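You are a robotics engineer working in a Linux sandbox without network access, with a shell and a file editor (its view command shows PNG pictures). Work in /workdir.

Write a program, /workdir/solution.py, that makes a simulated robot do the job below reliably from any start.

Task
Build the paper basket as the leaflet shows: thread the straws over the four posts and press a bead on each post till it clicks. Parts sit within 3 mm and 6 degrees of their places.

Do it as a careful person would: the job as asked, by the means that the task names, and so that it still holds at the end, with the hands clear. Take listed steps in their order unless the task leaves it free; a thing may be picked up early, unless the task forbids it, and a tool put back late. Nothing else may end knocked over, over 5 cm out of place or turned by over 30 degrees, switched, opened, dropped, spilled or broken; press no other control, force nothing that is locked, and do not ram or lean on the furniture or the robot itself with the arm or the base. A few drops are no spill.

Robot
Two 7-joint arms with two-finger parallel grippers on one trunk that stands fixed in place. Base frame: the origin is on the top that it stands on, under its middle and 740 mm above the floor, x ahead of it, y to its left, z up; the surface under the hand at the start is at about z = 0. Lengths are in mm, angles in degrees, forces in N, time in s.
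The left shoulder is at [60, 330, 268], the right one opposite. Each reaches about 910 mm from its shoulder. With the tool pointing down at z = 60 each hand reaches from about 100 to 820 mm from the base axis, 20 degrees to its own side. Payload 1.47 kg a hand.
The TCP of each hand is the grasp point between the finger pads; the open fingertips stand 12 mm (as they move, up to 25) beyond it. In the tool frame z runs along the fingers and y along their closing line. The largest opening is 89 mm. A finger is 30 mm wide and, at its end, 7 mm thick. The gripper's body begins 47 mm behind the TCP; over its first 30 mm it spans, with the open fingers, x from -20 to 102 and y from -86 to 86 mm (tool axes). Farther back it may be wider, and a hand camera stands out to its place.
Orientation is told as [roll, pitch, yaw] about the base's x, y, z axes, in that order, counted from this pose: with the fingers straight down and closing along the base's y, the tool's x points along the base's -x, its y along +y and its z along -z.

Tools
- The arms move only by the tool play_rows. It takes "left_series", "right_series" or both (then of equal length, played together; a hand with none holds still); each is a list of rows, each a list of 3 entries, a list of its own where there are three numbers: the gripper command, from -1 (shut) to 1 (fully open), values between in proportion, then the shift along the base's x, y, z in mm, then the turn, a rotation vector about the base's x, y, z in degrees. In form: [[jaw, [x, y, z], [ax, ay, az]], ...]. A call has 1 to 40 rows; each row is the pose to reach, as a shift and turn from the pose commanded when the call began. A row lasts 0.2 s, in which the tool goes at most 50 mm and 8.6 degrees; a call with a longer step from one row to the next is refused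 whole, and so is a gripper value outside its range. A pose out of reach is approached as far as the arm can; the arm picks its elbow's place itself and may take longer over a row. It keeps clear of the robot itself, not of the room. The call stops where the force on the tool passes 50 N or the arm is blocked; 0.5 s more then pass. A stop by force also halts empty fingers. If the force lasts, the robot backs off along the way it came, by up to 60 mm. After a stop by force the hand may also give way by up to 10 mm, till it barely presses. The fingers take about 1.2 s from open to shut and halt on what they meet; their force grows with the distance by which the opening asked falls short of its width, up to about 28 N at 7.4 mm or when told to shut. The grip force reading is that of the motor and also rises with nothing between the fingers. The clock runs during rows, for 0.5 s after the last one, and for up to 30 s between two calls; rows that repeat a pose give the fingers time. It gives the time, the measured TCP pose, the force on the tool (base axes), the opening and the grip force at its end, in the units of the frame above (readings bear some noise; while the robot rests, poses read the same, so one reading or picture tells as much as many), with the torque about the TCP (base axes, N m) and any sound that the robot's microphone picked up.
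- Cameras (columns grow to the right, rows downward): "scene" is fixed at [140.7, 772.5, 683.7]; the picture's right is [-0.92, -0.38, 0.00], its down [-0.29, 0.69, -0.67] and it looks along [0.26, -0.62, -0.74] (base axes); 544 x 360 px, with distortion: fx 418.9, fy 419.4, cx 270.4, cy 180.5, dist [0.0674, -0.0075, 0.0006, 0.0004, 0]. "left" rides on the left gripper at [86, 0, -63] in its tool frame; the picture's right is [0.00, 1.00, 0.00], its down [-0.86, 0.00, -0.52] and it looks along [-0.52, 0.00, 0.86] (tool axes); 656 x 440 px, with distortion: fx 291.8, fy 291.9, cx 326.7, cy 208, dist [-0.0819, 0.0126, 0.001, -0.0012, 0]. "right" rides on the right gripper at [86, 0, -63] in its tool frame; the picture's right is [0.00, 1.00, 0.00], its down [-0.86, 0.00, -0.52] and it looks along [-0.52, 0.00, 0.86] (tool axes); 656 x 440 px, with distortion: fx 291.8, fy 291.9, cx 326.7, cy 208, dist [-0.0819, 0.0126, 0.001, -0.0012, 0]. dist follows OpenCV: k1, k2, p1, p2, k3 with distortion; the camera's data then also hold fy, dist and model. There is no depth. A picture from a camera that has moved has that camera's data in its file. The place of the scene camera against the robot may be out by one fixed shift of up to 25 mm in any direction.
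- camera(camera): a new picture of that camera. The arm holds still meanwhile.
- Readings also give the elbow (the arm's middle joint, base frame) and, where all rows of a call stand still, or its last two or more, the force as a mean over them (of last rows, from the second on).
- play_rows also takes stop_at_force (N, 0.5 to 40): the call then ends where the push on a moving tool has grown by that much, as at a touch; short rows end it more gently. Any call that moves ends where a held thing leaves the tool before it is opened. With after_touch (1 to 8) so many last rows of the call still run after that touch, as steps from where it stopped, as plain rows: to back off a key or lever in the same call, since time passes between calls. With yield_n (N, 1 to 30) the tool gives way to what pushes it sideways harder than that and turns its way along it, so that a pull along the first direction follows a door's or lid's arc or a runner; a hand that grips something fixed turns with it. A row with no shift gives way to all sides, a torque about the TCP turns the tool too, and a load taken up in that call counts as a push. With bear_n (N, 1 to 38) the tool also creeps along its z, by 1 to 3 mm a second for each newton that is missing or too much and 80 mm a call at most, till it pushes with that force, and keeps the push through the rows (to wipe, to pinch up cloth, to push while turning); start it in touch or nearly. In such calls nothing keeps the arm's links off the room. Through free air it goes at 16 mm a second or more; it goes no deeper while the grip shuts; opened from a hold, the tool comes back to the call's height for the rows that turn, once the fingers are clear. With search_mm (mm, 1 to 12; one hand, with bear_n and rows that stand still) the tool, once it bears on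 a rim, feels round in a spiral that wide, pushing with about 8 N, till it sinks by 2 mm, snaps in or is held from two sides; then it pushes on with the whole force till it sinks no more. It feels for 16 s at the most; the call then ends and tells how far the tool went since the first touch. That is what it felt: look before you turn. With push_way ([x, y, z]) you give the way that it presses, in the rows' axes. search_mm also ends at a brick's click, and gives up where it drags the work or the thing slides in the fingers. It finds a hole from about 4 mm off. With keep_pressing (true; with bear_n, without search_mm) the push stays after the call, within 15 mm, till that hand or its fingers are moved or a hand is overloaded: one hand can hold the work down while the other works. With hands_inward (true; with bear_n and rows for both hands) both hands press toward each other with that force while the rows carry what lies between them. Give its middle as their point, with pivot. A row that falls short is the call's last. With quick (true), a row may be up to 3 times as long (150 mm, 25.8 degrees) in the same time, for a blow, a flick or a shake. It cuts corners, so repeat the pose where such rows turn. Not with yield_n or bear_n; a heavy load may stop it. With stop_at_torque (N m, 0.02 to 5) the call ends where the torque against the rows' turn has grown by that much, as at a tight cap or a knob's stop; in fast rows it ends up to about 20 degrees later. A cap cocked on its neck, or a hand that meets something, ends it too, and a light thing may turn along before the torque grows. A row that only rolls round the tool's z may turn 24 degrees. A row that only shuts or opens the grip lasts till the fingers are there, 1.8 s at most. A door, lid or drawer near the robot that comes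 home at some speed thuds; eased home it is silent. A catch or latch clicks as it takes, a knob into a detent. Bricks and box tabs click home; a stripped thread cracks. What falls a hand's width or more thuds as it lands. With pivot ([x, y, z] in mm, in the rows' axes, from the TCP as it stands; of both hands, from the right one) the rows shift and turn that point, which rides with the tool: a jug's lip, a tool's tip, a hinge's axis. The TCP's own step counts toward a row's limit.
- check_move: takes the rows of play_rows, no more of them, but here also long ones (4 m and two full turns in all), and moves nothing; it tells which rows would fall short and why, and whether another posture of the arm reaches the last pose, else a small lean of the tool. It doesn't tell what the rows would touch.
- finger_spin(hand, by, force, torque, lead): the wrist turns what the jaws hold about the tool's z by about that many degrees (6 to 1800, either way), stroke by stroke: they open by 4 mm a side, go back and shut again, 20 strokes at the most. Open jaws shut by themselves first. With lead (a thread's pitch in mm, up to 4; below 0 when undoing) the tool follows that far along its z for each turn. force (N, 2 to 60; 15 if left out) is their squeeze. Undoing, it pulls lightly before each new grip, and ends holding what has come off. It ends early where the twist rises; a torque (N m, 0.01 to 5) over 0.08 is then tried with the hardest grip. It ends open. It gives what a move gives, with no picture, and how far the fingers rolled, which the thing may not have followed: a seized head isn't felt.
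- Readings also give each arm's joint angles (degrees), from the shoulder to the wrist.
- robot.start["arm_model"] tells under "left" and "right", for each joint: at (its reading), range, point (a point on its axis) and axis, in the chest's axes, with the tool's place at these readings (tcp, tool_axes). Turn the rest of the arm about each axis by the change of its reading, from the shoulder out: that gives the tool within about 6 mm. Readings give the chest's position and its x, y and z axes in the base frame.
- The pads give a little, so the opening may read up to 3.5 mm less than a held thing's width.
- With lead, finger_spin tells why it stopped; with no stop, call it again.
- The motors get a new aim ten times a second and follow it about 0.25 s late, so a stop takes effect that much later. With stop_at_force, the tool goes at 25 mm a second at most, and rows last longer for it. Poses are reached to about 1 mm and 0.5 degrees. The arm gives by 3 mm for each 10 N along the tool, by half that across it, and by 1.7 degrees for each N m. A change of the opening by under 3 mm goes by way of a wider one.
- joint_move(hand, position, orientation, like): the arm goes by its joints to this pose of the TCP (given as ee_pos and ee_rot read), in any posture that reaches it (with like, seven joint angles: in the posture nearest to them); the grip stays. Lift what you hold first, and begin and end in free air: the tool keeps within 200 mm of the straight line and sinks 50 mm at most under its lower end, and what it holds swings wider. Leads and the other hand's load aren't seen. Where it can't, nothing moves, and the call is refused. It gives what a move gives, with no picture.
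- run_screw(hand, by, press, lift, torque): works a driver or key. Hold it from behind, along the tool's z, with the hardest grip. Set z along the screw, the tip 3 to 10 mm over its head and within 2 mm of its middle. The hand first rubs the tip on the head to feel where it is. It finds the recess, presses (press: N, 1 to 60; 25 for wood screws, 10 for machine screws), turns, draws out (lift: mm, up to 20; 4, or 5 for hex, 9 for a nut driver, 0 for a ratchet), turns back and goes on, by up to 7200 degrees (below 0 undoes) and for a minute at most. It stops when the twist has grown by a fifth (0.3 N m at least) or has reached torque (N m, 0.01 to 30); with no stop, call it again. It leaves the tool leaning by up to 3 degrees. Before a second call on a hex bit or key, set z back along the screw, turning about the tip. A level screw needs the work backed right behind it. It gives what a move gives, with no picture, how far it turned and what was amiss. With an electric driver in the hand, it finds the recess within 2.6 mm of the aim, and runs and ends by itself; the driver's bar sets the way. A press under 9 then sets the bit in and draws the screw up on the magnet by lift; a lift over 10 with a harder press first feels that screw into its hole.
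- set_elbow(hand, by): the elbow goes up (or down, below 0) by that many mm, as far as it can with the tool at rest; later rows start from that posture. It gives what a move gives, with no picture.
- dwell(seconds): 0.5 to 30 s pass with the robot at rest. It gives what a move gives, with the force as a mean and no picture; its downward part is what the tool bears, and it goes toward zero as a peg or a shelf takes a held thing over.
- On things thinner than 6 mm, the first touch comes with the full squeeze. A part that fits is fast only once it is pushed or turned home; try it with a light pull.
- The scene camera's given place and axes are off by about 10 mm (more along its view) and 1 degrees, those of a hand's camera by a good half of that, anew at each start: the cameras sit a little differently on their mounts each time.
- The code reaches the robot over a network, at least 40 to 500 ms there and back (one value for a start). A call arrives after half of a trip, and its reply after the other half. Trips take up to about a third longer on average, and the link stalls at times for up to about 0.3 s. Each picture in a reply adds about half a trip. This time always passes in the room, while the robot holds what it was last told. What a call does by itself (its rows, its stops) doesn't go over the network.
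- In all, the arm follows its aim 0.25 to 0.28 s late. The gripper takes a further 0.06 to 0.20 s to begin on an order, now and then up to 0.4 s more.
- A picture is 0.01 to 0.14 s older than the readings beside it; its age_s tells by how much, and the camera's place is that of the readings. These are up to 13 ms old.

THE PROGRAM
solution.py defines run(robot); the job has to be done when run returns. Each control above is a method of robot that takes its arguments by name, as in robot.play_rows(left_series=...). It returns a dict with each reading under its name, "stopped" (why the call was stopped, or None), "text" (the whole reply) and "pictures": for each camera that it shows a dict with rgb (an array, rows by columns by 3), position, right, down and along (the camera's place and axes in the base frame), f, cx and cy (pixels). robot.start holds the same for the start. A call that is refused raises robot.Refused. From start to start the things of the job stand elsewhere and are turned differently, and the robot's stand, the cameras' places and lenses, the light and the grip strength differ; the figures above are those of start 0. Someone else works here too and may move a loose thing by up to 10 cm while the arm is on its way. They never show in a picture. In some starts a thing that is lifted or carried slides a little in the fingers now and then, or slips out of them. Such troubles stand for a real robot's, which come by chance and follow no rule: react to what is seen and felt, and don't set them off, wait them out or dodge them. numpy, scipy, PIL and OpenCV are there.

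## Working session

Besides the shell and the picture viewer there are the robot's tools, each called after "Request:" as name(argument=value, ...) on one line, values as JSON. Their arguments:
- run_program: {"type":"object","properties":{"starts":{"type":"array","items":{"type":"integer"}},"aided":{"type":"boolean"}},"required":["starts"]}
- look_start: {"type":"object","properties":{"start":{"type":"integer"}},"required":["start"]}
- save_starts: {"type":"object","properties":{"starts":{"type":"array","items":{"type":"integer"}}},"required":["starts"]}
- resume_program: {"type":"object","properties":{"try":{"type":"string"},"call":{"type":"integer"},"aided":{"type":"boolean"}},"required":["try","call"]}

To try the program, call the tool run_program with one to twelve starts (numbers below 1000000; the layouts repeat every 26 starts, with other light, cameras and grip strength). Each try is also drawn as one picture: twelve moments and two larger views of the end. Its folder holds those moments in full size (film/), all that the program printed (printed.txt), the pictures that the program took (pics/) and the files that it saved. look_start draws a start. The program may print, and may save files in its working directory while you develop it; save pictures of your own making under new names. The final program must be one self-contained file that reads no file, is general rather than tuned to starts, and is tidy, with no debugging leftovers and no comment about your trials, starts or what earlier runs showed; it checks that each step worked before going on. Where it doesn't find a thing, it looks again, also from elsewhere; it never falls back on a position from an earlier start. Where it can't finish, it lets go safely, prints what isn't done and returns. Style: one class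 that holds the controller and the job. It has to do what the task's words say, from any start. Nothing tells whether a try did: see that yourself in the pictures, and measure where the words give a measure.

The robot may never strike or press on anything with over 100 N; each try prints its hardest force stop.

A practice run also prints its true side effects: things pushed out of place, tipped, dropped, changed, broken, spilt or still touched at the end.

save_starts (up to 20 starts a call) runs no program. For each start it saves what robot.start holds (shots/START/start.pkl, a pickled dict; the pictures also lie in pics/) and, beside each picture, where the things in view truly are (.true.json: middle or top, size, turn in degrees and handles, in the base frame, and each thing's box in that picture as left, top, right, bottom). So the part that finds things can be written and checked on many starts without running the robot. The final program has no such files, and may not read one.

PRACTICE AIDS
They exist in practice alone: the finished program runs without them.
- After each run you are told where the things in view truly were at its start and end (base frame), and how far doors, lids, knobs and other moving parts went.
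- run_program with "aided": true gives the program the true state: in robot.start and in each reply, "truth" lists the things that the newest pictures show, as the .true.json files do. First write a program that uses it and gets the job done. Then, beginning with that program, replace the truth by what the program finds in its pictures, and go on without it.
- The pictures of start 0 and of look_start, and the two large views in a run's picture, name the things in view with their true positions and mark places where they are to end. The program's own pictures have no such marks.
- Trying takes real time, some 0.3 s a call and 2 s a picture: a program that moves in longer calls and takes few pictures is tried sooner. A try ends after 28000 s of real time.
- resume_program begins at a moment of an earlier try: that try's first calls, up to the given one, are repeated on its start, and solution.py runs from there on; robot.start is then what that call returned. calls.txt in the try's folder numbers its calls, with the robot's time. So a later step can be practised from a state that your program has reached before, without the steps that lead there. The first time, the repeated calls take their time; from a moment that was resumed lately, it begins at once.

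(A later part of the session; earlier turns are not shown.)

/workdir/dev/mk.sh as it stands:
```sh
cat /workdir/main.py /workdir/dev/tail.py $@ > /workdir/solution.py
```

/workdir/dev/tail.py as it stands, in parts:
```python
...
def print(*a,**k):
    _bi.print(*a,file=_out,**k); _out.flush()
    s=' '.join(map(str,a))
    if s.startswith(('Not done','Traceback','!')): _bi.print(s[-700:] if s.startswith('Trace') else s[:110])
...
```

Request:
run_program(starts=[68,69,70,71,72,73,74,75,76,77,78,79], aided=false)

```text
start 68: the program ran to its end; ended at 426 s after 235 calls; force stops 0; side effects: none; picture: runs/030_start68/film.png
truly, at the start (base frame, mm): basket base middle [384.0, 248.0, 38.0], turned -94.0 degrees; blue straw middle [322.0, 46.0, 6.0], turned -91.0 degrees; blue straw middle [267.0, 349.0, 6.0], turned -86.0 degrees; black straw middle [452.0, 416.0, 6.0], turned -88.0 degrees; black straw middle [153.0, 60.0, 6.0], turned -125.0 degrees; purple straw middle [190.0, 402.0, 6.0], turned -85.0 degrees; purple straw middle [427.0, 65.0, 6.0], turned -58.0 degrees; black straw middle [272.0, 37.0, 6.0], turned -74.0 degrees; black straw middle [321.0, 456.0, 6.0], turned -77.0 degrees; teal straw middle [398.0, 428.0, 6.0], turned -92.0 degrees; teal straw middle [359.0, 59.0, 6.0], turned -83.0 degrees; wooden bead middle [160.0, 266.0, 8.0], turned -10.0 degrees; wooden bead middle [255.0, 166.0, 8.0], turned -15.0 degrees; wooden bead middle [258.0, 249.0, 8.0], turned 7.0 degrees; wooden bead middle [287.0, 130.0, 8.0], turned 9.0 degrees; leaflet middle [580.0, 367.0, 133.0], turned -90.0 degrees
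truly, at the end (base frame, mm): basket base middle [385.0, 248.0, 38.0], turned -94.0 degrees; blue straw middle [434.0, 245.0, 14.0], turned -94.0 degrees; blue straw middle [335.0, 251.0, 14.0], turned -94.0 degrees; black straw middle [389.0, 298.0, 25.0], turned -4.0 degrees; black straw middle [381.0, 199.0, 47.0], turned 176.0 degrees; purple straw middle [336.0, 252.0, 36.0], turned -94.0 degrees; purple straw middle [435.0, 246.0, 36.0], turned -94.0 degrees; black straw middle [382.0, 199.0, 25.0], turned -4.0 degrees; black straw middle [389.0, 298.0, 47.0], turned -4.0 degrees; teal straw middle [435.0, 245.0, 58.0], turned -94.0 degrees; teal straw middle [335.0, 252.0, 58.0], turned -94.0 degrees; wooden bead middle [332.0, 202.0, 71.0], turned -17.0 degrees; wooden bead middle [338.0, 302.0, 71.0], turned -13.0 degrees; wooden bead middle [438.0, 295.0, 71.0], turned -174.0 degrees; wooden bead middle [432.0, 195.0, 71.0], turned -171.0 degrees; leaflet middle [580.0, 367.0, 133.0], turned -90.0 degrees

start 69: the program ran to its end; ended at 522 s after 274 calls; force stops 0; side effects: none; picture: runs/030_start69/film.png
truly, at the start (base frame, mm): basket base middle [318.0, 242.0, 38.0], turned -96.0 degrees; blue straw middle [318.0, 42.0, 6.0], turned -96.0 degrees; blue straw middle [276.0, 449.0, 6.0], turned -99.0 degrees; black straw middle [372.0, 430.0, 6.0], turned -97.0 degrees; black straw middle [126.0, 108.0, 6.0], turned -61.0 degrees; purple straw middle [174.0, 407.0, 6.0], turned -71.0 degrees; purple straw middle [411.0, 56.0, 6.0], turned -94.0 degrees; black straw middle [245.0, 32.0, 6.0], turned -52.0 degrees; black straw middle [330.0, 440.0, 6.0], turned -89.0 degrees; teal straw middle [414.0, 463.0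, 6.0], turned -90.0 degrees; teal straw middle [370.0, 68.0, 6.0], turned -86.0 degrees; wooden bead middle [283.0, 353.0, 8.0], turned -13.0 degrees; wooden bead middle [173.0, 216.0, 8.0], turned -29.0 degrees; wooden bead middle [214.0, 274.0, 8.0], turned 28.0 degrees; wooden bead middle [194.0, 150.0, 8.0], turned 33.0 degrees; bearing block middle [408.0, -90.0, 14.0], turned -96.0 degrees
truly, at the end (base frame, mm): basket base middle [320.0, 242.0, 38.0], turned -95.0 degrees; blue straw middle [369.0, 237.0, 14.0], turned -95.0 degrees; blue straw middle [271.0, 247.0, 14.0], turned -95.0 degrees; black straw middle [325.0, 291.0, 25.0], turned -5.0 degrees; black straw middle [316.0, 192.0, 47.0], turned -5.0 degrees; purple straw middle [271.0, 246.0, 36.0], turned -95.0 degrees; purple straw middle [371.0, 238.0, 36.0], turned -95.0 degrees; black straw middle [316.0, 192.0, 25.0], turned -5.0 degrees; black straw middle [325.0, 291.0, 47.0], turned -5.0 degrees; teal straw middle [271.0, 246.0, 58.0], turned -95.0 degrees; teal straw middle [370.0, 237.0, 58.0], turned -95.0 degrees; wooden bead middle [374.0, 287.0, 71.0], turned 176.0 degrees; wooden bead middle [266.0, 197.0, 71.0], turned -3.0 degrees; wooden bead middle [275.0, 296.0, 71.0], turned -141.0 degrees; wooden bead middle [366.0, 188.0, 71.0], turned 176.0 degrees; leaflet middle [585.0, 254.0, 133.0], turned -98.0 degrees
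Part 12, bead: a part slipped out of the fingers.

start 70: the program ran to its end; ended at 584 s after 309 calls; force stops 0; side effects: none; picture: runs/030_start70/film.png
truly, at the start (base frame, mm): basket base middle [331.0, 242.0, 38.0], turned -105.0 degrees; blue straw middle [308.0, 62.0, 6.0], turned -93.0 degrees; blue straw middle [155.0, 389.0, 6.0], turned -111.0 degrees; black straw middle [281.0, 416.0, 6.0], turned -91.0 degrees; black straw middle [154.0, 176.0, 6.0], turned -64.0 degrees; purple straw middle [237.0, 414.0, 6.0], turned -102.0 degrees; purple straw middle [461.0, 73.0, 6.0], turned -78.0 degrees; black straw middle [257.0, 37.0, 6.0], turned -75.0 degrees; black straw middle [361.0, 403.0, 6.0], turned -108.0 degrees; teal straw middle [467.0, 371.0, 6.0], turned -67.0 degrees; teal straw middle [381.0, 65.0, 6.0], turned -98.0 degrees; wooden bead middle [177.0, 299.0, 8.0], turned -3.0 degrees; wooden bead middle [218.0, 316.0, 8.0], turned -7.0 degrees; wooden bead middle [185.0, 263.0, 8.0], turned -16.0 degrees; wooden bead middle [216.0, 130.0, 8.0], turned -14.0 degrees; leaflet middle [621.0, 155.0, 133.0], turned -92.0 degrees
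truly, at the end (base frame, mm): basket base middle [333.0, 240.0, 38.0], turned -105.0 degrees; blue straw middle [382.0, 227.0, 14.0], turned -105.0 degrees; blue straw middle [285.0, 253.0, 14.0], turned -105.0 degrees; black straw middle [346.0, 288.0, 47.0], turned 165.0 degrees; black straw middle [321.0, 191.0, 47.0], turned -14.0 degrees; purple straw middle [285.0, 252.0, 36.0], turned -105.0 degrees; purple straw middle [382.0, 226.0, 36.0], turned -105.0 degrees; black straw middle [321.0, 191.0, 25.0], turned -15.0 degrees; black straw middle [346.0, 287.0, 25.0], turned -15.0 degrees; teal straw middle [285.0, 253.0, 58.0], turned -105.0 degrees; teal straw middle [382.0, 227.0, 58.0], turned -104.0 degrees; wooden bead middle [272.0, 204.0, 71.0], turned 29.0 degrees; wooden bead middle [394.0, 275.0, 71.0], turned 167.0 degrees; wooden bead middle [298.0, 301.0, 71.0], turned 150.0 degrees; wooden bead middle [369.0, 179.0, 71.0], turned 91.0 degrees; drive roller middle [272.0, -120.0, 21.0], turned 180.0 degrees
Part 6, purple: the fingers missed a purple part.

start 71: the program ran to its end; ended at 1223 s after 676 calls; force stops 0; side effects: none; picture: runs/030_start71/film.png
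truly, at the start (base frame, mm): basket base middle [358.0, 243.0, 38.0], turned -92.0 degrees; blue straw middle [316.0, 82.0, 6.0], turned -89.0 degrees; blue straw middle [273.0, 453.0, 6.0], turned -92.0 degrees; black straw middle [371.0, 449.0, 6.0], turned -91.0 degrees; black straw middle [138.0, 146.0, 6.0], turned -82.0 degrees; purple straw middle [164.0, 364.0, 6.0], turned -72.0 degrees; purple straw middle [421.0, 82.0, 6.0], turned -96.0 degrees; black straw middle [225.0, 77.0, 6.0], turned -81.0 degrees; black straw middle [337.0, 454.0, 6.0], turned -94.0 degrees; teal straw middle [417.0, 399.0, 6.0], turned -96.0 degrees; teal straw middle [365.0, 87.0, 6.0], turned -105.0 degrees; wooden bead middle [342.0, 351.0, 8.0], turned 27.0 degrees; wooden bead middle [242.0, 323.0, 8.0], turned -17.0 degrees; wooden bead middle [200.0, 226.0, 8.0], turned -6.0 degrees; wooden bead middle [164.0, 237.0, 8.0], turned 10.0 degrees; bearing block middle [408.0, -90.0, 14.0], turned -96.0 degrees
truly, at the end (base frame, mm): basket base middle [362.0, 242.0, 38.0], turned -91.0 degrees; blue straw middle [412.0, 241.0, 14.0], turned -92.0 degrees; blue straw middle [312.0, 244.0, 14.0], turned -91.0 degrees; black straw middle [363.0, 292.0, 25.0], turned -1.0 degrees; black straw middle [361.0, 192.0, 47.0], turned -2.0 degrees; purple straw middle [312.0, 244.0, 36.0], turned -92.0 degrees; purple straw middle [412.0, 241.0, 36.0], turned -91.0 degrees; black straw middle [360.0, 192.0, 25.0], turned -2.0 degrees; black straw middle [364.0, 292.0, 47.0], turned -1.0 degrees; teal straw middle [311.0, 244.0, 58.0], turned -91.0 degrees; teal straw middle [412.0, 241.0, 58.0], turned -92.0 degrees; wooden bead middle [410.0, 191.0, 71.0], turned 28.0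 degrees; wooden bead middle [413.0, 291.0, 71.0], turned -2.0 degrees; wooden bead middle [313.0, 294.0, 71.0], turned 43.0 degrees; wooden bead middle [310.0, 194.0, 71.0], turned -108.0 degrees; leaflet middle [589.0, 248.0, 133.0], turned -101.0 degrees
Part 1, blue: a part slipped out of the fingers.
Part 1, blue: a part slipped out of the fingers.

start 72: the program ran to its end; ended at 485 s after 259 calls; force stops 0; side effects: none; picture: runs/030_start72/film.png
truly, at the start (base frame, mm): basket base middle [339.0, 229.0, 38.0], turned -79.0 degrees; blue straw middle [311.0, 72.0, 6.0], turned -86.0 degrees; blue straw middle [178.0, 292.0, 6.0], turned -80.0 degrees; black straw middle [364.0, 422.0, 6.0], turned -87.0 degrees; black straw middle [178.0, 36.0, 6.0], turned -69.0 degrees; purple straw middle [258.0, 394.0, 6.0], turned -89.0 degrees; purple straw middle [402.0, 46.0, 6.0], turned -95.0 degrees; black straw middle [251.0, 65.0, 6.0], turned -100.0 degrees; black straw middle [295.0, 424.0, 6.0], turned -83.0 degrees; teal straw middle [405.0, 411.0, 6.0], turned -88.0 degrees; teal straw middle [354.0, 69.0, 6.0], turned -83.0 degrees; wooden bead middle [224.0, 340.0, 8.0], turned 13.0 degrees; wooden bead middle [229.0, 267.0, 8.0], turned -6.0 degrees; wooden bead middle [232.0, 205.0, 8.0], turned 1.0 degrees; wooden bead middle [206.0, 153.0, 8.0], turned 2.0 degrees; leaflet middle [560.0, 194.0, 133.0], turned -93.0 degrees
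truly, at the end (base frame, mm): basket base middle [340.0, 224.0, 38.0], turned -79.0 degrees; blue straw middle [389.0, 233.0, 14.0], turned -79.0 degrees; blue straw middle [291.0, 215.0, 14.0], turned -79.0 degrees; black straw middle [330.0, 272.0, 25.0], turned 11.0 degrees; black straw middle [350.0, 174.0, 47.0], turned 11.0 degrees; purple straw middle [292.0, 214.0, 36.0], turned 101.0 degrees; purple straw middle [390.0, 234.0, 36.0], turned -79.0 degrees; black straw middle [350.0, 175.0, 25.0], turned 11.0 degrees; black straw middle [331.0, 273.0, 47.0], turned 11.0 degrees; teal straw middle [291.0, 214.0, 58.0], turned -79.0 degrees; teal straw middle [390.0, 233.0, 58.0], turned -79.0 degrees; wooden bead middle [301.0, 165.0, 71.0], turned -153.0 degrees; wooden bead middle [282.0, 264.0, 71.0], turned -158.0 degrees; wooden bead middle [380.0, 283.0, 71.0], turned -103.0 degrees; wooden bead middle [399.0, 185.0, 71.0], turned 146.0 degrees; leaflet middle [560.0, 194.0, 133.0], turned -93.0 degrees

start 73: the program ran to its end; ended at 463 s after 247 calls; force stops 0; side effects: none; picture: runs/030_start73/film.png
truly, at the start (base frame, mm): basket base middle [351.0, 246.0, 38.0], turned -83.0 degrees; blue straw middle [313.0, 85.0, 6.0], turned -94.0 degrees; blue straw middle [265.0, 418.0, 6.0], turned -87.0 degrees; black straw middle [359.0, 404.0, 6.0], turned -87.0 degrees; black straw middle [160.0, 54.0, 6.0], turned -127.0 degrees; purple straw middle [161.0, 295.0, 6.0], turned -72.0 degrees; purple straw middle [407.0, 84.0, 6.0], turned -86.0 degrees; black straw middle [245.0, 32.0, 6.0], turned -78.0 degrees; black straw middle [324.0, 456.0, 6.0], turned -88.0 degrees; teal straw middle [409.0, 414.0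, 6.0], turned -106.0 degrees; teal straw middle [359.0, 74.0, 6.0], turned -100.0 degrees; wooden bead middle [221.0, 309.0, 8.0], turned -15.0 degrees; wooden bead middle [307.0, 352.0, 8.0], turned -29.0 degrees; wooden bead middle [243.0, 240.0, 8.0], turned 26.0 degrees; wooden bead middle [250.0, 157.0, 8.0], turned 9.0 degrees; bearing block middle [473.0, -85.0, 14.0], turned -83.0 degrees
truly, at the end (base frame, mm): basket base middle [385.0, 248.0, 38.0], turned -87.0 degrees; blue straw middle [434.0, 250.0, 14.0], turned -87.0 degrees; blue straw middle [335.0, 244.0, 14.0], turned -87.0 degrees; black straw middle [383.0, 297.0, 25.0], turned -177.0 degrees; black straw middle [388.0, 197.0, 47.0], turned -177.0 degrees; purple straw middle [335.0, 245.0, 36.0], turned -87.0 degrees; purple straw middle [435.0, 250.0, 36.0], turned -87.0 degrees; black straw middle [388.0, 197.0, 25.0], turned 3.0 degrees; black straw middle [383.0, 297.0, 47.0], turned -177.0 degrees; teal straw middle [435.0, 251.0, 58.0], turned -87.0 degrees; teal straw middle [335.0, 245.0, 58.0], turned -87.0 degrees; wooden bead middle [338.0, 195.0, 71.0], turned -176.0 degrees; wooden bead middle [432.0, 300.0, 71.0], turned 151.0 degrees; wooden bead middle [332.0, 295.0, 71.0], turned 26.0 degrees; wooden bead middle [438.0, 200.0, 71.0], turned 24.0 degrees; leaflet middle [595.0, 242.0, 133.0], turned -101.0 degrees

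start 74: the program ran to its end; ended at 597 s after 264 calls; force stops 0; side effects: none; picture: runs/030_start74/film.png
truly, at the start (base frame, mm): basket base middle [385.0, 232.0, 38.0], turned -84.0 degrees; blue straw middle [313.0, 34.0, 6.0], turned -93.0 degrees; blue straw middle [261.0, 454.0, 6.0], turned -89.0 degrees; black straw middle [367.0, 415.0, 6.0], turned -99.0 degrees; black straw middle [143.0, 166.0, 6.0], turned -78.0 degrees; purple straw middle [177.0, 397.0, 6.0], turned -59.0 degrees; purple straw middle [422.0, 64.0, 6.0], turned -97.0 degrees; black straw middle [231.0, 81.0, 6.0], turned -115.0 degrees; black straw middle [313.0, 437.0, 6.0], turned -105.0 degrees; teal straw middle [428.0, 403.0, 6.0], turned -98.0 degrees; teal straw middle [372.0, 35.0, 6.0], turned -91.0 degrees; wooden bead middle [263.0, 292.0, 8.0], turned -19.0 degrees; wooden bead middle [257.0, 349.0, 8.0], turned -18.0 degrees; wooden bead middle [218.0, 272.0, 8.0], turned -9.0 degrees; wooden bead middle [201.0, 229.0, 8.0], turned -10.0 degrees; bearing block middle [473.0, -85.0, 14.0], turned -83.0 degrees
truly, at the end (base frame, mm): basket base middle [385.0, 232.0, 38.0], turned -84.0 degrees; blue straw middle [434.0, 238.0, 14.0], turned -84.0 degrees; blue straw middle [335.0, 227.0, 14.0], turned -84.0 degrees; black straw middle [380.0, 281.0, 25.0], turned 6.0 degrees; black straw middle [390.0, 183.0, 47.0], turned 6.0 degrees; purple straw middle [336.0, 228.0, 36.0], turned -84.0 degrees; purple straw middle [435.0, 238.0, 36.0], turned -84.0 degrees; black straw middle [390.0, 183.0, 25.0], turned -174.0 degrees; black straw middle [380.0, 281.0, 47.0], turned 6.0 degrees; teal straw middle [435.0, 238.0, 58.0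], turned -84.0 degrees; teal straw middle [335.0, 228.0, 58.0], turned -84.0 degrees; wooden bead middle [439.0, 188.0, 71.0], turned 53.0 degrees; wooden bead middle [429.0, 287.0, 71.0], turned 96.0 degrees; wooden bead middle [330.0, 277.0, 71.0], turned 51.0 degrees; wooden bead middle [340.0, 177.0, 71.0], turned 6.0 degrees; leaflet middle [588.0, 196.0, 133.0], turned -95.0 degrees

start 75: the program ran to its end; ended at 579 s after 297 calls; force stops 0; side effects: none; picture: runs/030_start75/film.png
truly, at the start (base frame, mm): basket base middle [356.0, 241.0, 38.0], turned -104.0 degrees; blue straw middle [318.0, 57.0, 6.0], turned -86.0 degrees; blue straw middle [163.0, 394.0, 6.0], turned -92.0 degrees; black straw middle [364.0, 430.0, 6.0], turned -91.0 degrees; black straw middle [168.0, 102.0, 6.0], turned -103.0 degrees; purple straw middle [234.0, 395.0, 6.0], turned -125.0 degrees; purple straw middle [409.0, 66.0, 6.0], turned -95.0 degrees; black straw middle [247.0, 78.0, 6.0], turned -104.0 degrees; black straw middle [316.0, 419.0, 6.0], turned -86.0 degrees; teal straw middle [430.0, 453.0, 6.0], turned -119.0 degrees; teal straw middle [361.0, 64.0, 6.0], turned -94.0 degrees; wooden bead middle [173.0, 233.0, 8.0], turned 13.0 degrees; wooden bead middle [247.0, 275.0, 8.0], turned 13.0 degrees; wooden bead middle [226.0, 205.0, 8.0], turned -11.0 degrees; wooden bead middle [184.0, 290.0, 8.0], turned 32.0 degrees; bearing block middle [473.0, -85.0, 14.0], turned -83.0 degrees
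truly, at the end (base frame, mm): basket base middle [359.0, 240.0, 38.0], turned -103.0 degrees; blue straw middle [408.0, 229.0, 14.0], turned -103.0 degrees; blue straw middle [311.0, 251.0, 14.0], turned -103.0 degrees; black straw middle [371.0, 289.0, 47.0], turned 168.0 degrees; black straw middle [349.0, 192.0, 47.0], turned -13.0 degrees; purple straw middle [311.0, 251.0, 36.0], turned -103.0 degrees; purple straw middle [409.0, 230.0, 36.0], turned -103.0 degrees; black straw middle [349.0, 191.0, 25.0], turned -13.0 degrees; black straw middle [370.0, 289.0, 25.0], turned 167.0 degrees; teal straw middle [311.0, 251.0, 58.0], turned -103.0 degrees; teal straw middle [408.0, 229.0, 58.0], turned -103.0 degrees; wooden bead middle [321.0, 300.0, 71.0], turned 167.0 degrees; wooden bead middle [419.0, 278.0, 71.0], turned -165.0 degrees; wooden bead middle [397.0, 180.0, 71.0], turned 20.0 degrees; wooden bead middle [299.0, 202.0, 71.0], turned -116.0 degrees; leaflet middle [605.0, 232.0, 133.0], turned -97.0 degrees
Part 13, bead: a part slipped out of the fingers.

start 76: the program ran to its end; ended at 535 s after 267 calls; force stops 0; side effects: none; picture: runs/030_start76/film.png
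truly, at the start (base frame, mm): basket base middle [335.0, 232.0, 38.0], turned -80.0 degrees; blue straw middle [330.0, 70.0, 6.0], turned -90.0 degrees; blue straw middle [185.0, 344.0, 6.0], turned -94.0 degrees; black straw middle [362.0, 412.0, 6.0], turned -86.0 degrees; black straw middle [118.0, 157.0, 6.0], turned -121.0 degrees; purple straw middle [238.0, 477.0, 6.0], turned -99.0 degrees; purple straw middle [412.0, 61.0, 6.0], turned -88.0 degrees; black straw middle [275.0, 49.0, 6.0], turned -69.0 degrees; black straw middle [282.0, 430.0, 6.0], turned -89.0 degrees; teal straw middle [421.0, 456.0, 6.0], turned -111.0 degrees; teal straw middle [364.0, 68.0, 6.0], turned -91.0 degrees; wooden bead middle [229.0, 330.0, 8.0], turned -10.0 degrees; wooden bead middle [271.0, 337.0, 8.0], turned -13.0 degrees; wooden bead middle [218.0, 234.0, 8.0], turned -21.0 degrees; wooden bead middle [211.0, 157.0, 8.0], turned 18.0 degrees; bearing block middle [408.0, -90.0, 14.0], turned -96.0 degrees
truly, at the end (base frame, mm): basket base middle [337.0, 231.0, 38.0], turned -78.0 degrees; blue straw middle [385.0, 242.0, 14.0], turned -78.0 degrees; blue straw middle [288.0, 220.0, 14.0], turned -78.0 degrees; black straw middle [327.0, 279.0, 25.0], turned 12.0 degrees; black straw middle [347.0, 182.0, 47.0], turned 12.0 degrees; purple straw middle [288.0, 221.0, 36.0], turned 102.0 degrees; purple straw middle [386.0, 242.0, 36.0], turned -78.0 degrees; black straw middle [347.0, 182.0, 25.0], turned 12.0 degrees; black straw middle [325.0, 279.0, 47.0], turned 12.0 degrees; teal straw middle [288.0, 220.0, 58.0], turned 102.0 degrees; teal straw middle [385.0, 241.0, 58.0], turned -77.0 degrees; wooden bead middle [298.0, 171.0, 71.0], turned -144.0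 degrees; wooden bead middle [375.0, 291.0, 71.0], turned 166.0 degrees; wooden bead middle [277.0, 269.0, 71.0], turned -169.0 degrees; wooden bead middle [396.0, 193.0, 71.0], turned -175.0 degrees; leaflet middle [584.0, 251.0, 133.0], turned -92.0 degrees

start 77: the program ran to its end; ended at 574 s after 285 calls; force stops 0; side effects: none; picture: runs/030_start77/film.png
truly, at the start (base frame, mm): basket base middle [346.0, 251.0, 38.0], turned -91.0 degrees; blue straw middle [310.0, 89.0, 6.0], turned -94.0 degrees; blue straw middle [272.0, 443.0, 6.0], turned -91.0 degrees; black straw middle [358.0, 408.0, 6.0], turned -90.0 degrees; black straw middle [122.0, 102.0, 6.0], turned -120.0 degrees; purple straw middle [177.0, 394.0, 6.0], turned -86.0 degrees; purple straw middle [406.0, 53.0, 6.0], turned -84.0 degrees; black straw middle [252.0, 57.0, 6.0], turned -83.0 degrees; black straw middle [313.0, 399.0, 6.0], turned -83.0 degrees; teal straw middle [407.0, 429.0, 6.0], turned -93.0 degrees; teal straw middle [350.0, 35.0, 6.0], turned -95.0 degrees; wooden bead middle [171.0, 215.0, 8.0], turned -4.0 degrees; wooden bead middle [350.0, 137.0, 8.0], turned -1.0 degrees; wooden bead middle [222.0, 220.0, 8.0], turned -29.0 degrees; wooden bead middle [243.0, 262.0, 8.0], turned -25.0 degrees; leaflet middle [569.0, 173.0, 133.0], turned -81.0 degrees
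truly, at the end (base frame, mm): basket base middle [352.0, 250.0, 38.0], turned -91.0 degrees; blue straw middle [402.0, 248.0, 14.0], turned -91.0 degrees; blue straw middle [302.0, 251.0, 14.0], turned -91.0 degrees; black straw middle [353.0, 299.0, 47.0], turned 179.0 degrees; black straw middle [351.0, 200.0, 47.0], turned -1.0 degrees; purple straw middle [302.0, 251.0, 36.0], turned -91.0 degrees; purple straw middle [402.0, 250.0, 36.0], turned -91.0 degrees; black straw middle [351.0, 201.0, 25.0], turned -1.0 degrees; black straw middle [353.0, 299.0, 25.0], turned 179.0 degrees; teal straw middle [402.0, 248.0, 58.0], turned -91.0 degrees; teal straw middle [302.0, 251.0, 58.0], turned -91.0 degrees; wooden bead middle [301.0, 201.0, 71.0], turned 27.0 degrees; wooden bead middle [401.0, 199.0, 71.0], turned -1.0 degrees; wooden bead middle [303.0, 301.0, 71.0], turned 168.0 degrees; wooden bead middle [403.0, 299.0, 71.0], turned 179.0 degrees; leaflet middle [569.0, 173.0, 133.0], turned -81.0 degrees
Part 6, purple: the fingers missed a purple part.

start 78: the program ran to its end; ended at 544 s after 280 calls; force stops 0; side effects: none; picture: runs/030_start78/film.png
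truly, at the start (base frame, mm): basket base middle [323.0, 231.0, 38.0], turned -97.0 degrees; blue straw middle [316.0, 59.0, 6.0], turned -88.0 degrees; blue straw middle [275.0, 414.0, 6.0], turned -97.0 degrees; black straw middle [354.0, 390.0, 6.0], turned -90.0 degrees; black straw middle [160.0, 154.0, 6.0], turned -66.0 degrees; purple straw middle [190.0, 444.0, 6.0], turned -119.0 degrees; purple straw middle [410.0, 78.0, 6.0], turned -90.0 degrees; black straw middle [253.0, 39.0, 6.0], turned -91.0 degrees; black straw middle [317.0, 411.0, 6.0], turned -89.0 degrees; teal straw middle [391.0, 414.0, 6.0], turned -89.0 degrees; teal straw middle [368.0, 65.0, 6.0], turned -90.0 degrees; wooden bead middle [169.0, 280.0, 8.0], turned -31.0 degrees; wooden bead middle [221.0, 297.0, 8.0], turned 23.0 degrees; wooden bead middle [224.0, 219.0, 8.0], turned 7.0 degrees; wooden bead middle [223.0, 138.0, 8.0], turned -30.0 degrees; bearing block middle [473.0, -85.0, 14.0], turned -83.0 degrees
truly, at the end (base frame, mm): basket base middle [323.0, 230.0, 38.0], turned -95.0 degrees; blue straw middle [373.0, 226.0, 14.0], turned -95.0 degrees; blue straw middle [273.0, 234.0, 14.0], turned -95.0 degrees; black straw middle [328.0, 280.0, 25.0], turned -5.0 degrees; black straw middle [318.0, 181.0, 47.0], turned -5.0 degrees; purple straw middle [274.0, 235.0, 36.0], turned -95.0 degrees; purple straw middle [373.0, 226.0, 36.0], turned -95.0 degrees; black straw middle [319.0, 181.0, 25.0], turned -5.0 degrees; black straw middle [328.0, 280.0, 47.0], turned 175.0 degrees; teal straw middle [274.0, 235.0, 58.0], turned -95.0 degrees; teal straw middle [373.0, 226.0, 58.0], turned -95.0 degrees; wooden bead middle [269.0, 185.0, 71.0], turned -50.0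 degrees; wooden bead middle [278.0, 285.0, 71.0], turned 25.0 degrees; wooden bead middle [378.0, 276.0, 71.0], turned -141.0 degrees; wooden bead middle [369.0, 176.0, 71.0], turned 127.0 degrees; leaflet middle [565.0, 289.0, 133.0], turned -100.0 degrees

start 79: the program ran to its end; ended at 580 s after 267 calls; force stops 0; side effects: none; picture: runs/030_start79/film.png
truly, at the start (base frame, mm): basket base middle [351.0, 224.0, 38.0], turned -89.0 degrees; blue straw middle [324.0, 40.0, 6.0], turned -93.0 degrees; blue straw middle [277.0, 435.0, 6.0], turned -86.0 degrees; black straw middle [370.0, 408.0, 6.0], turned -84.0 degrees; black straw middle [151.0, 141.0, 6.0], turned -111.0 degrees; purple straw middle [185.0, 447.0, 6.0], turned -74.0 degrees; purple straw middle [438.0, 43.0, 6.0], turned -106.0 degrees; black straw middle [248.0, 35.0, 6.0], turned -83.0 degrees; black straw middle [320.0, 420.0, 6.0], turned -90.0 degrees; teal straw middle [433.0, 447.0, 6.0], turned -78.0 degrees; teal straw middle [379.0, 40.0, 6.0], turned -79.0 degrees; wooden bead middle [199.0, 301.0, 8.0], turned 16.0 degrees; wooden bead middle [234.0, 323.0, 8.0], turned 2.0 degrees; wooden bead middle [288.0, 325.0, 8.0], turned 27.0 degrees; wooden bead middle [225.0, 262.0, 8.0], turned 11.0 degrees; bearing block middle [473.0, -85.0, 14.0], turned -83.0 degrees
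truly, at the end (base frame, mm): basket base middle [354.0, 225.0, 38.0], turned -90.0 degrees; blue straw middle [404.0, 225.0, 14.0], turned -90.0 degrees; blue straw middle [305.0, 225.0, 14.0], turned -90.0 degrees; black straw middle [354.0, 274.0, 25.0], turned 0.0 degrees; black straw middle [354.0, 175.0, 47.0], turned 0.0 degrees; purple straw middle [304.0, 224.0, 36.0], turned -90.0 degrees; purple straw middle [404.0, 224.0, 36.0], turned -89.0 degrees; black straw middle [354.0, 175.0, 25.0], turned 0.0 degrees; black straw middle [353.0, 275.0, 47.0], turned 0.0 degrees; teal straw middle [304.0, 225.0, 58.0], turned -90.0 degrees; teal straw middle [403.0, 225.0, 58.0], turned -90.0 degrees; wooden bead middle [304.0, 175.0, 71.0], turned -120.0 degrees; wooden bead middle [304.0, 275.0, 71.0], turned 33.0 degrees; wooden bead middle [404.0, 175.0, 71.0], turned 56.0 degrees; wooden bead middle [404.0, 275.0, 71.0], turned -153.0 degrees; leaflet middle [586.0, 292.0, 133.0], turned -87.0 degrees
```

View /workdir/runs/030_start71/film.png

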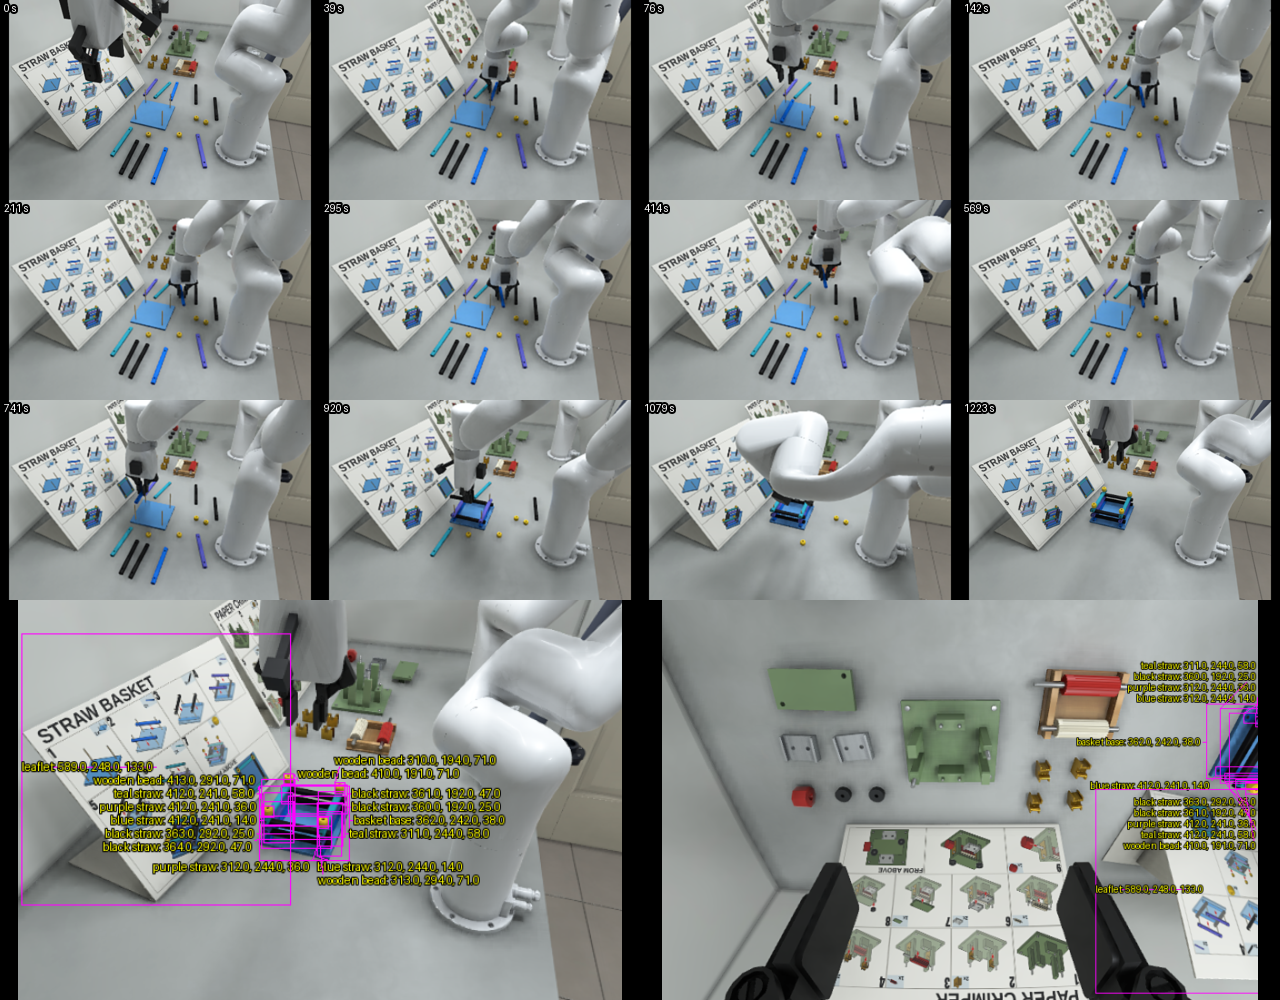

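```bash
cd /workdir; for s in 71 73; do echo; echo $s; awk '{c=substr($4,1,1); if($4=="check_move")c="K"; if($4=="camera")c="C"; if($4=="play_rows")c="."; if($4=="joint_move")c="J"; if(NR%50==1)printf("\n%d(%ds) ",NR,$2); printf("%s",c)}' runs/030_start$s/calls.txt; done; echo; ls runs/030_start71/pics | head -8; ls runs/030_start71/pics | wc -l; cat runs/030_start71/pics/$(ls runs/030_start71/pics | grep left.json | sed -n 3p)
```

```text
71

1(2s) ..C.C.C.C.C.CK.C....C......C.C.C.C.C.CK....K.....C
51(101s) .C.CK.C....C.K.....CK.C....C.K.....CK.C....C.K....
101(188s) .CK.C....C.K.....CK.C....C.K.....CK.C....C.K.....C
151(270s) K.C....C.K.....CK.C....C.K.....CK.C....C.K.....CK.
201(352s) C....C.K.....CK.C....C.K.....CK.C....C.K.....CK.C.
251(438s) ...C.K.....C..JK.C....C.K.....CK.C....C.K.....CK.C
301(525s) ....C.K.....CK.C....C.K.....CK.C....C.K.....CK.C..
351(609s) ..C.K.....CK.C....C.K.....CK.C........C.C.C.C.C.CK
401(694s) ....K.....C.C.CK.C....C.....CK.C....C.....CK.C....
451(791s) C.....CK.C....C.....CK.C....C.....CK.C...K.....CK.
501(883s) C....C.....CK.C....C.....CK.C...K.....CK.C....C...
551(975s) ..CK.C....C.....CK.C....C.....CK.C....C....CK.C...
601(1067s) K.....C..JK.C....C....CK.C...K.....CK.C....C....CK
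651(1169s) .C...K.....CK.C....C....C.
73

1(2s) ..C.C.C.C.C.C.C.C.C.C.C.CK.C....C.....CK.C....C...
51(97s) ..CK.C....C.....CK.C....C.....CK.C....C.....CK.C..
101(192s) .K.....CK.C....C.....CK.C....C.....CK.C....C.....C
151(278s) K.C....C.....CK.C....C.....CK.C....C....CK.C....C.
201(371s) ...CK.C....C....CK.C...K.....C..JK.C....C....C.
000_left.json
000_left.png
000_right.json
000_right.png
000_scene.json
000_scene.png
004_left.json
004_left.png
284
{"position": [321.8, 174.3, 187.8], "right": [-0.9103, 0.414, 0.0055], "down": [0.3569, 0.7779, 0.5172], "along": [0.2099, 0.4726, -0.8559], "f": 291.8, "cx": 326.7, "cy": 208.0, "fy": 291.9, "dist": [-0.0819, 0.0126, 0.001, -0.0012, 0], "model": "radial", "age_s": 0.111}
```

```bash
cd /workdir; sh dev/mk.sh; tail -3 solution.py
```

```text
def truth(b,name):
    rep=b.robot.camera(camera='left')
    return [(t['centre'],t['yaw'],t.get('tilt')) for t in rep['truth'] if name in t['name']]
```

Request:
run_program(starts=[71,73], aided=true)

```text
start 71: the program ran to its end; ended at 774 s after 399 calls; force stops 0; side effects: none; picture: runs/031_start71/film.png
truly, at the start (base frame, mm): basket base middle [358.0, 243.0, 38.0], turned -92.0 degrees; blue straw middle [316.0, 82.0, 6.0], turned -89.0 degrees; blue straw middle [273.0, 453.0, 6.0], turned -92.0 degrees; black straw middle [371.0, 449.0, 6.0], turned -91.0 degrees; black straw middle [138.0, 146.0, 6.0], turned -82.0 degrees; purple straw middle [164.0, 364.0, 6.0], turned -72.0 degrees; purple straw middle [421.0, 82.0, 6.0], turned -96.0 degrees; black straw middle [225.0, 77.0, 6.0], turned -81.0 degrees; black straw middle [337.0, 454.0, 6.0], turned -94.0 degrees; teal straw middle [417.0, 399.0, 6.0], turned -96.0 degrees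; teal straw middle [365.0, 87.0, 6.0], turned -105.0 degrees; wooden bead middle [342.0, 351.0, 8.0], turned 27.0 degrees; wooden bead middle [242.0, 323.0, 8.0], turned -17.0 degrees; wooden bead middle [200.0, 226.0, 8.0], turned -6.0 degrees; wooden bead middle [164.0, 237.0, 8.0], turned 10.0 degrees; bearing block middle [408.0, -90.0, 14.0], turned -96.0 degrees
truly, at the end (base frame, mm): basket base middle [362.0, 245.0, 38.0], turned -92.0 degrees; blue straw middle [412.0, 243.0, 14.0], turned -92.0 degrees; blue straw middle [312.0, 246.0, 14.0], turned -92.0 degrees; black straw middle [364.0, 294.0, 25.0], turned -2.0 degrees; black straw middle [360.0, 195.0, 47.0], turned -2.0 degrees; purple straw middle [312.0, 246.0, 36.0], turned -92.0 degrees; purple straw middle [412.0, 243.0, 36.0], turned -92.0 degrees; black straw middle [361.0, 194.0, 25.0], turned -2.0 degrees; black straw middle [364.0, 294.0, 47.0], turned -2.0 degrees; teal straw middle [312.0, 246.0, 58.0], turned -92.0 degrees; teal straw middle [412.0, 242.0, 58.0], turned -92.0 degrees; wooden bead middle [410.0, 193.0, 71.0], turned 27.0 degrees; wooden bead middle [413.0, 293.0, 71.0], turned -1.0 degrees; wooden bead middle [313.0, 296.0, 71.0], turned 43.0 degrees; wooden bead middle [310.0, 196.0, 71.0], turned -92.0 degrees; leaflet middle [589.0, 248.0, 133.0], turned -101.0 degrees
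! part 0: a part slipped out of the fingers
! part 4: the fingers missed a purple part
! part 13: a part slipped out of the fingers
! part 13: a bead part does not show in its place

start 73: the program ran to its end; ended at 479 s after 250 calls; force stops 0; side effects: none; picture: runs/031_start73/film.png
truly, at the start (base frame, mm): basket base middle [351.0, 246.0, 38.0], turned -83.0 degrees; blue straw middle [313.0, 85.0, 6.0], turned -94.0 degrees; blue straw middle [265.0, 418.0, 6.0], turned -87.0 degrees; black straw middle [359.0, 404.0, 6.0], turned -87.0 degrees; black straw middle [160.0, 54.0, 6.0], turned -127.0 degrees; purple straw middle [161.0, 295.0, 6.0], turned -72.0 degrees; purple straw middle [407.0, 84.0, 6.0], turned -86.0 degrees; black straw middle [245.0, 32.0, 6.0], turned -78.0 degrees; black straw middle [324.0, 456.0, 6.0], turned -88.0 degrees; teal straw middle [409.0, 414.0, 6.0], turned -106.0 degrees; teal straw middle [359.0, 74.0, 6.0], turned -100.0 degrees; wooden bead middle [221.0, 309.0, 8.0], turned -15.0 degrees; wooden bead middle [307.0, 352.0, 8.0], turned -29.0 degrees; wooden bead middle [243.0, 240.0, 8.0], turned 26.0 degrees; wooden bead middle [250.0, 157.0, 8.0], turned 9.0 degrees; bearing block middle [473.0, -85.0, 14.0], turned -83.0 degrees
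truly, at the end (base frame, mm): basket base middle [382.0, 236.0, 38.0], turned -83.0 degrees; blue straw middle [432.0, 242.0, 14.0], turned -83.0 degrees; blue straw middle [332.0, 230.0, 14.0], turned -83.0 degrees; black straw middle [376.0, 285.0, 25.0], turned 7.0 degrees; black straw middle [388.0, 186.0, 47.0], turned -173.0 degrees; purple straw middle [332.0, 230.0, 36.0], turned -83.0 degrees; purple straw middle [432.0, 243.0, 36.0], turned -83.0 degrees; black straw middle [388.0, 186.0, 25.0], turned 7.0 degrees; black straw middle [376.0, 285.0, 47.0], turned -173.0 degrees; teal straw middle [431.0, 242.0, 58.0], turned -83.0 degrees; teal straw middle [332.0, 230.0, 58.0], turned -83.0 degrees; wooden bead middle [338.0, 180.0, 71.0], turned -151.0 degrees; wooden bead middle [425.0, 292.0, 71.0], turned 141.0 degrees; wooden bead middle [326.0, 280.0, 71.0], turned 26.0 degrees; wooden bead middle [437.0, 193.0, 71.0], turned 24.0 degrees; leaflet middle [595.0, 242.0, 133.0], turned -101.0 degrees
```

```bash
cd /workdir; sed -n 1,26p runs/031_start73/log.txt | cut -c1-230; echo ......; awk '/^part 0/{p=1} /^part 1$/{p=0} p' runs/031_start71/log.txt | cut -c1-200 | grep -v "^      \.[0-9]* t" | head -70
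```

```text
      .2 t6 [339.7, 260.4, 229.9] [-0.1, 0.1, -89.7] Fz -0.1 op 26.4 
      .3 pic 1 
      .4 t13 [357.9, 242.1, 124.9] [0.2, 0.0, 63.4] Fz -0.4 op 26.4 
      .5 pic 2 ['basket base [380. 237.  38.] y-83.0 t0']
      .6 t16 [357.7, 242.5, 189.7] [0.1, 14.8, 163.6] Fz 0.0 op 26.4 
      .7 pic 3 
      .8 t20 [358.2, 242.9, 124.8] [0.0, 0.2, -96.6] Fz -0.1 op 26.4 
      .9 pic 4 
      .10 t22 [289.4, 429.8, 219.8] [-0.1, 0.0, -90.1] Fz -0.6 op 26.4 
      .11 pic 5 
      .12 t25 [289.4, 89.1, 219.5] [0.0, 0.0, -90.1] Fz 0.4 op 26.4 
      .13 pic 6 
calibration [358. 242. -84.   0.   0.   0.   0.   0.   0.] False
      .14 t29 [340.9, 260.4, 230.1] [-0.1, -0.2, -90.0] Fz -0.1 op 26.4 
      .15 pic 7 
      .16 t36 [385.8, 233.9, 125.1] [0.2, 0.1, 63.5] Fz -0.5 op 26.4 
      .17 pic 8 
      .18 t40 [385.9, 234.3, 190.4] [0.0, 15.1, 163.7] Fz 0.2 op 26.4 
      .19 pic 9 
      .20 t43 [386.0, 233.6, 125.4] [-0.1, -0.2, -96.3] Fz -1.1 op 26.4 
      .21 pic 10 
      .22 t46 [289.8, 429.4, 220.7] [-0.1, -0.1, -89.8] Fz 0.5 op 26.4 
      .23 pic 11 
      .24 t49 [289.5, 90.5, 218.9] [-0.2, 0.0, -89.9] Fz -0.3 op 26.4 
      .25 pic 12 
calibration [379.54 236.86 -82.87   4.55  -6.56 -11.35   0.58  -0.1   -0.88] True
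......
part 0
      .16 pic 7 
  base True [357.8 243.2 -91.9] 222/231
  take blue [316.6  82.5   5.5] 91.2 grip [ 316.6   82.5   27.  -268.8    0.     0. ] shift 0 op 26.0 slant 0 cost 2.0
      .21 pic 8 ['HELD [ 1.8 -0.3 21.5] tilt 0']
  base True [358.  243.6 -92. ] 247/266
  in hand [ 0.1  0.  21.   0.   0. ] [ 1.3 -0.1 21.   0.3 -0.1] 63/63@0
! part 0: a part slipped out of the fingers
Part 1, blue: a part slipped out of the fingers.
      .29 pic 9 ['blue straw [408. 242.  14.] y-92.0 t0']
  base True [357.6 243.6 -92. ] 254/255
      .31 pic 10 
      .33 pic 11 
      .35 pic 12 
      .37 pic 13 
      .39 pic 14 
  stray (array([408. , 242. ,  13.5]), np.float64(-92.0), np.float64(-0.1))
  pressed True -0.6
```

```bash
cd /workdir; python3 - <<'EOF'
import glob,cv2,numpy as np
fs=sorted(glob.glob('runs/030_start71/pics/*_left.png'),key=lambda f:int(f.split('/')[-1].split('_')[0]))
print([f.split('/')[-1][:3] for f in fs[:40]])
ims=[]
for f in fs[8:9]+fs[16:27]:
    im=cv2.imread(f)[::-1,::-1][20:340,170:490].copy()
    cv2.putText(im,f.split('/')[-1][:3],(5,20),0,0.7,(0,0,255),2); ims.append(im)
cv2.imwrite('dev/t.png',np.vstack([np.hstack(ims[i:i+4]) for i in (0,4,8)]))
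EOF
```

```text
['000', '004', '007', '009', '012', '014', '017', '021', '028', '037', '039', '042', '044', '047', '049', '064', '067', '069', '073', '079', '089', '092', '098', '108', '111', '117', '126', '129', '135', '144', '147', '153', '162', '165', '171', '180', '183', '189', '198', '201']
```

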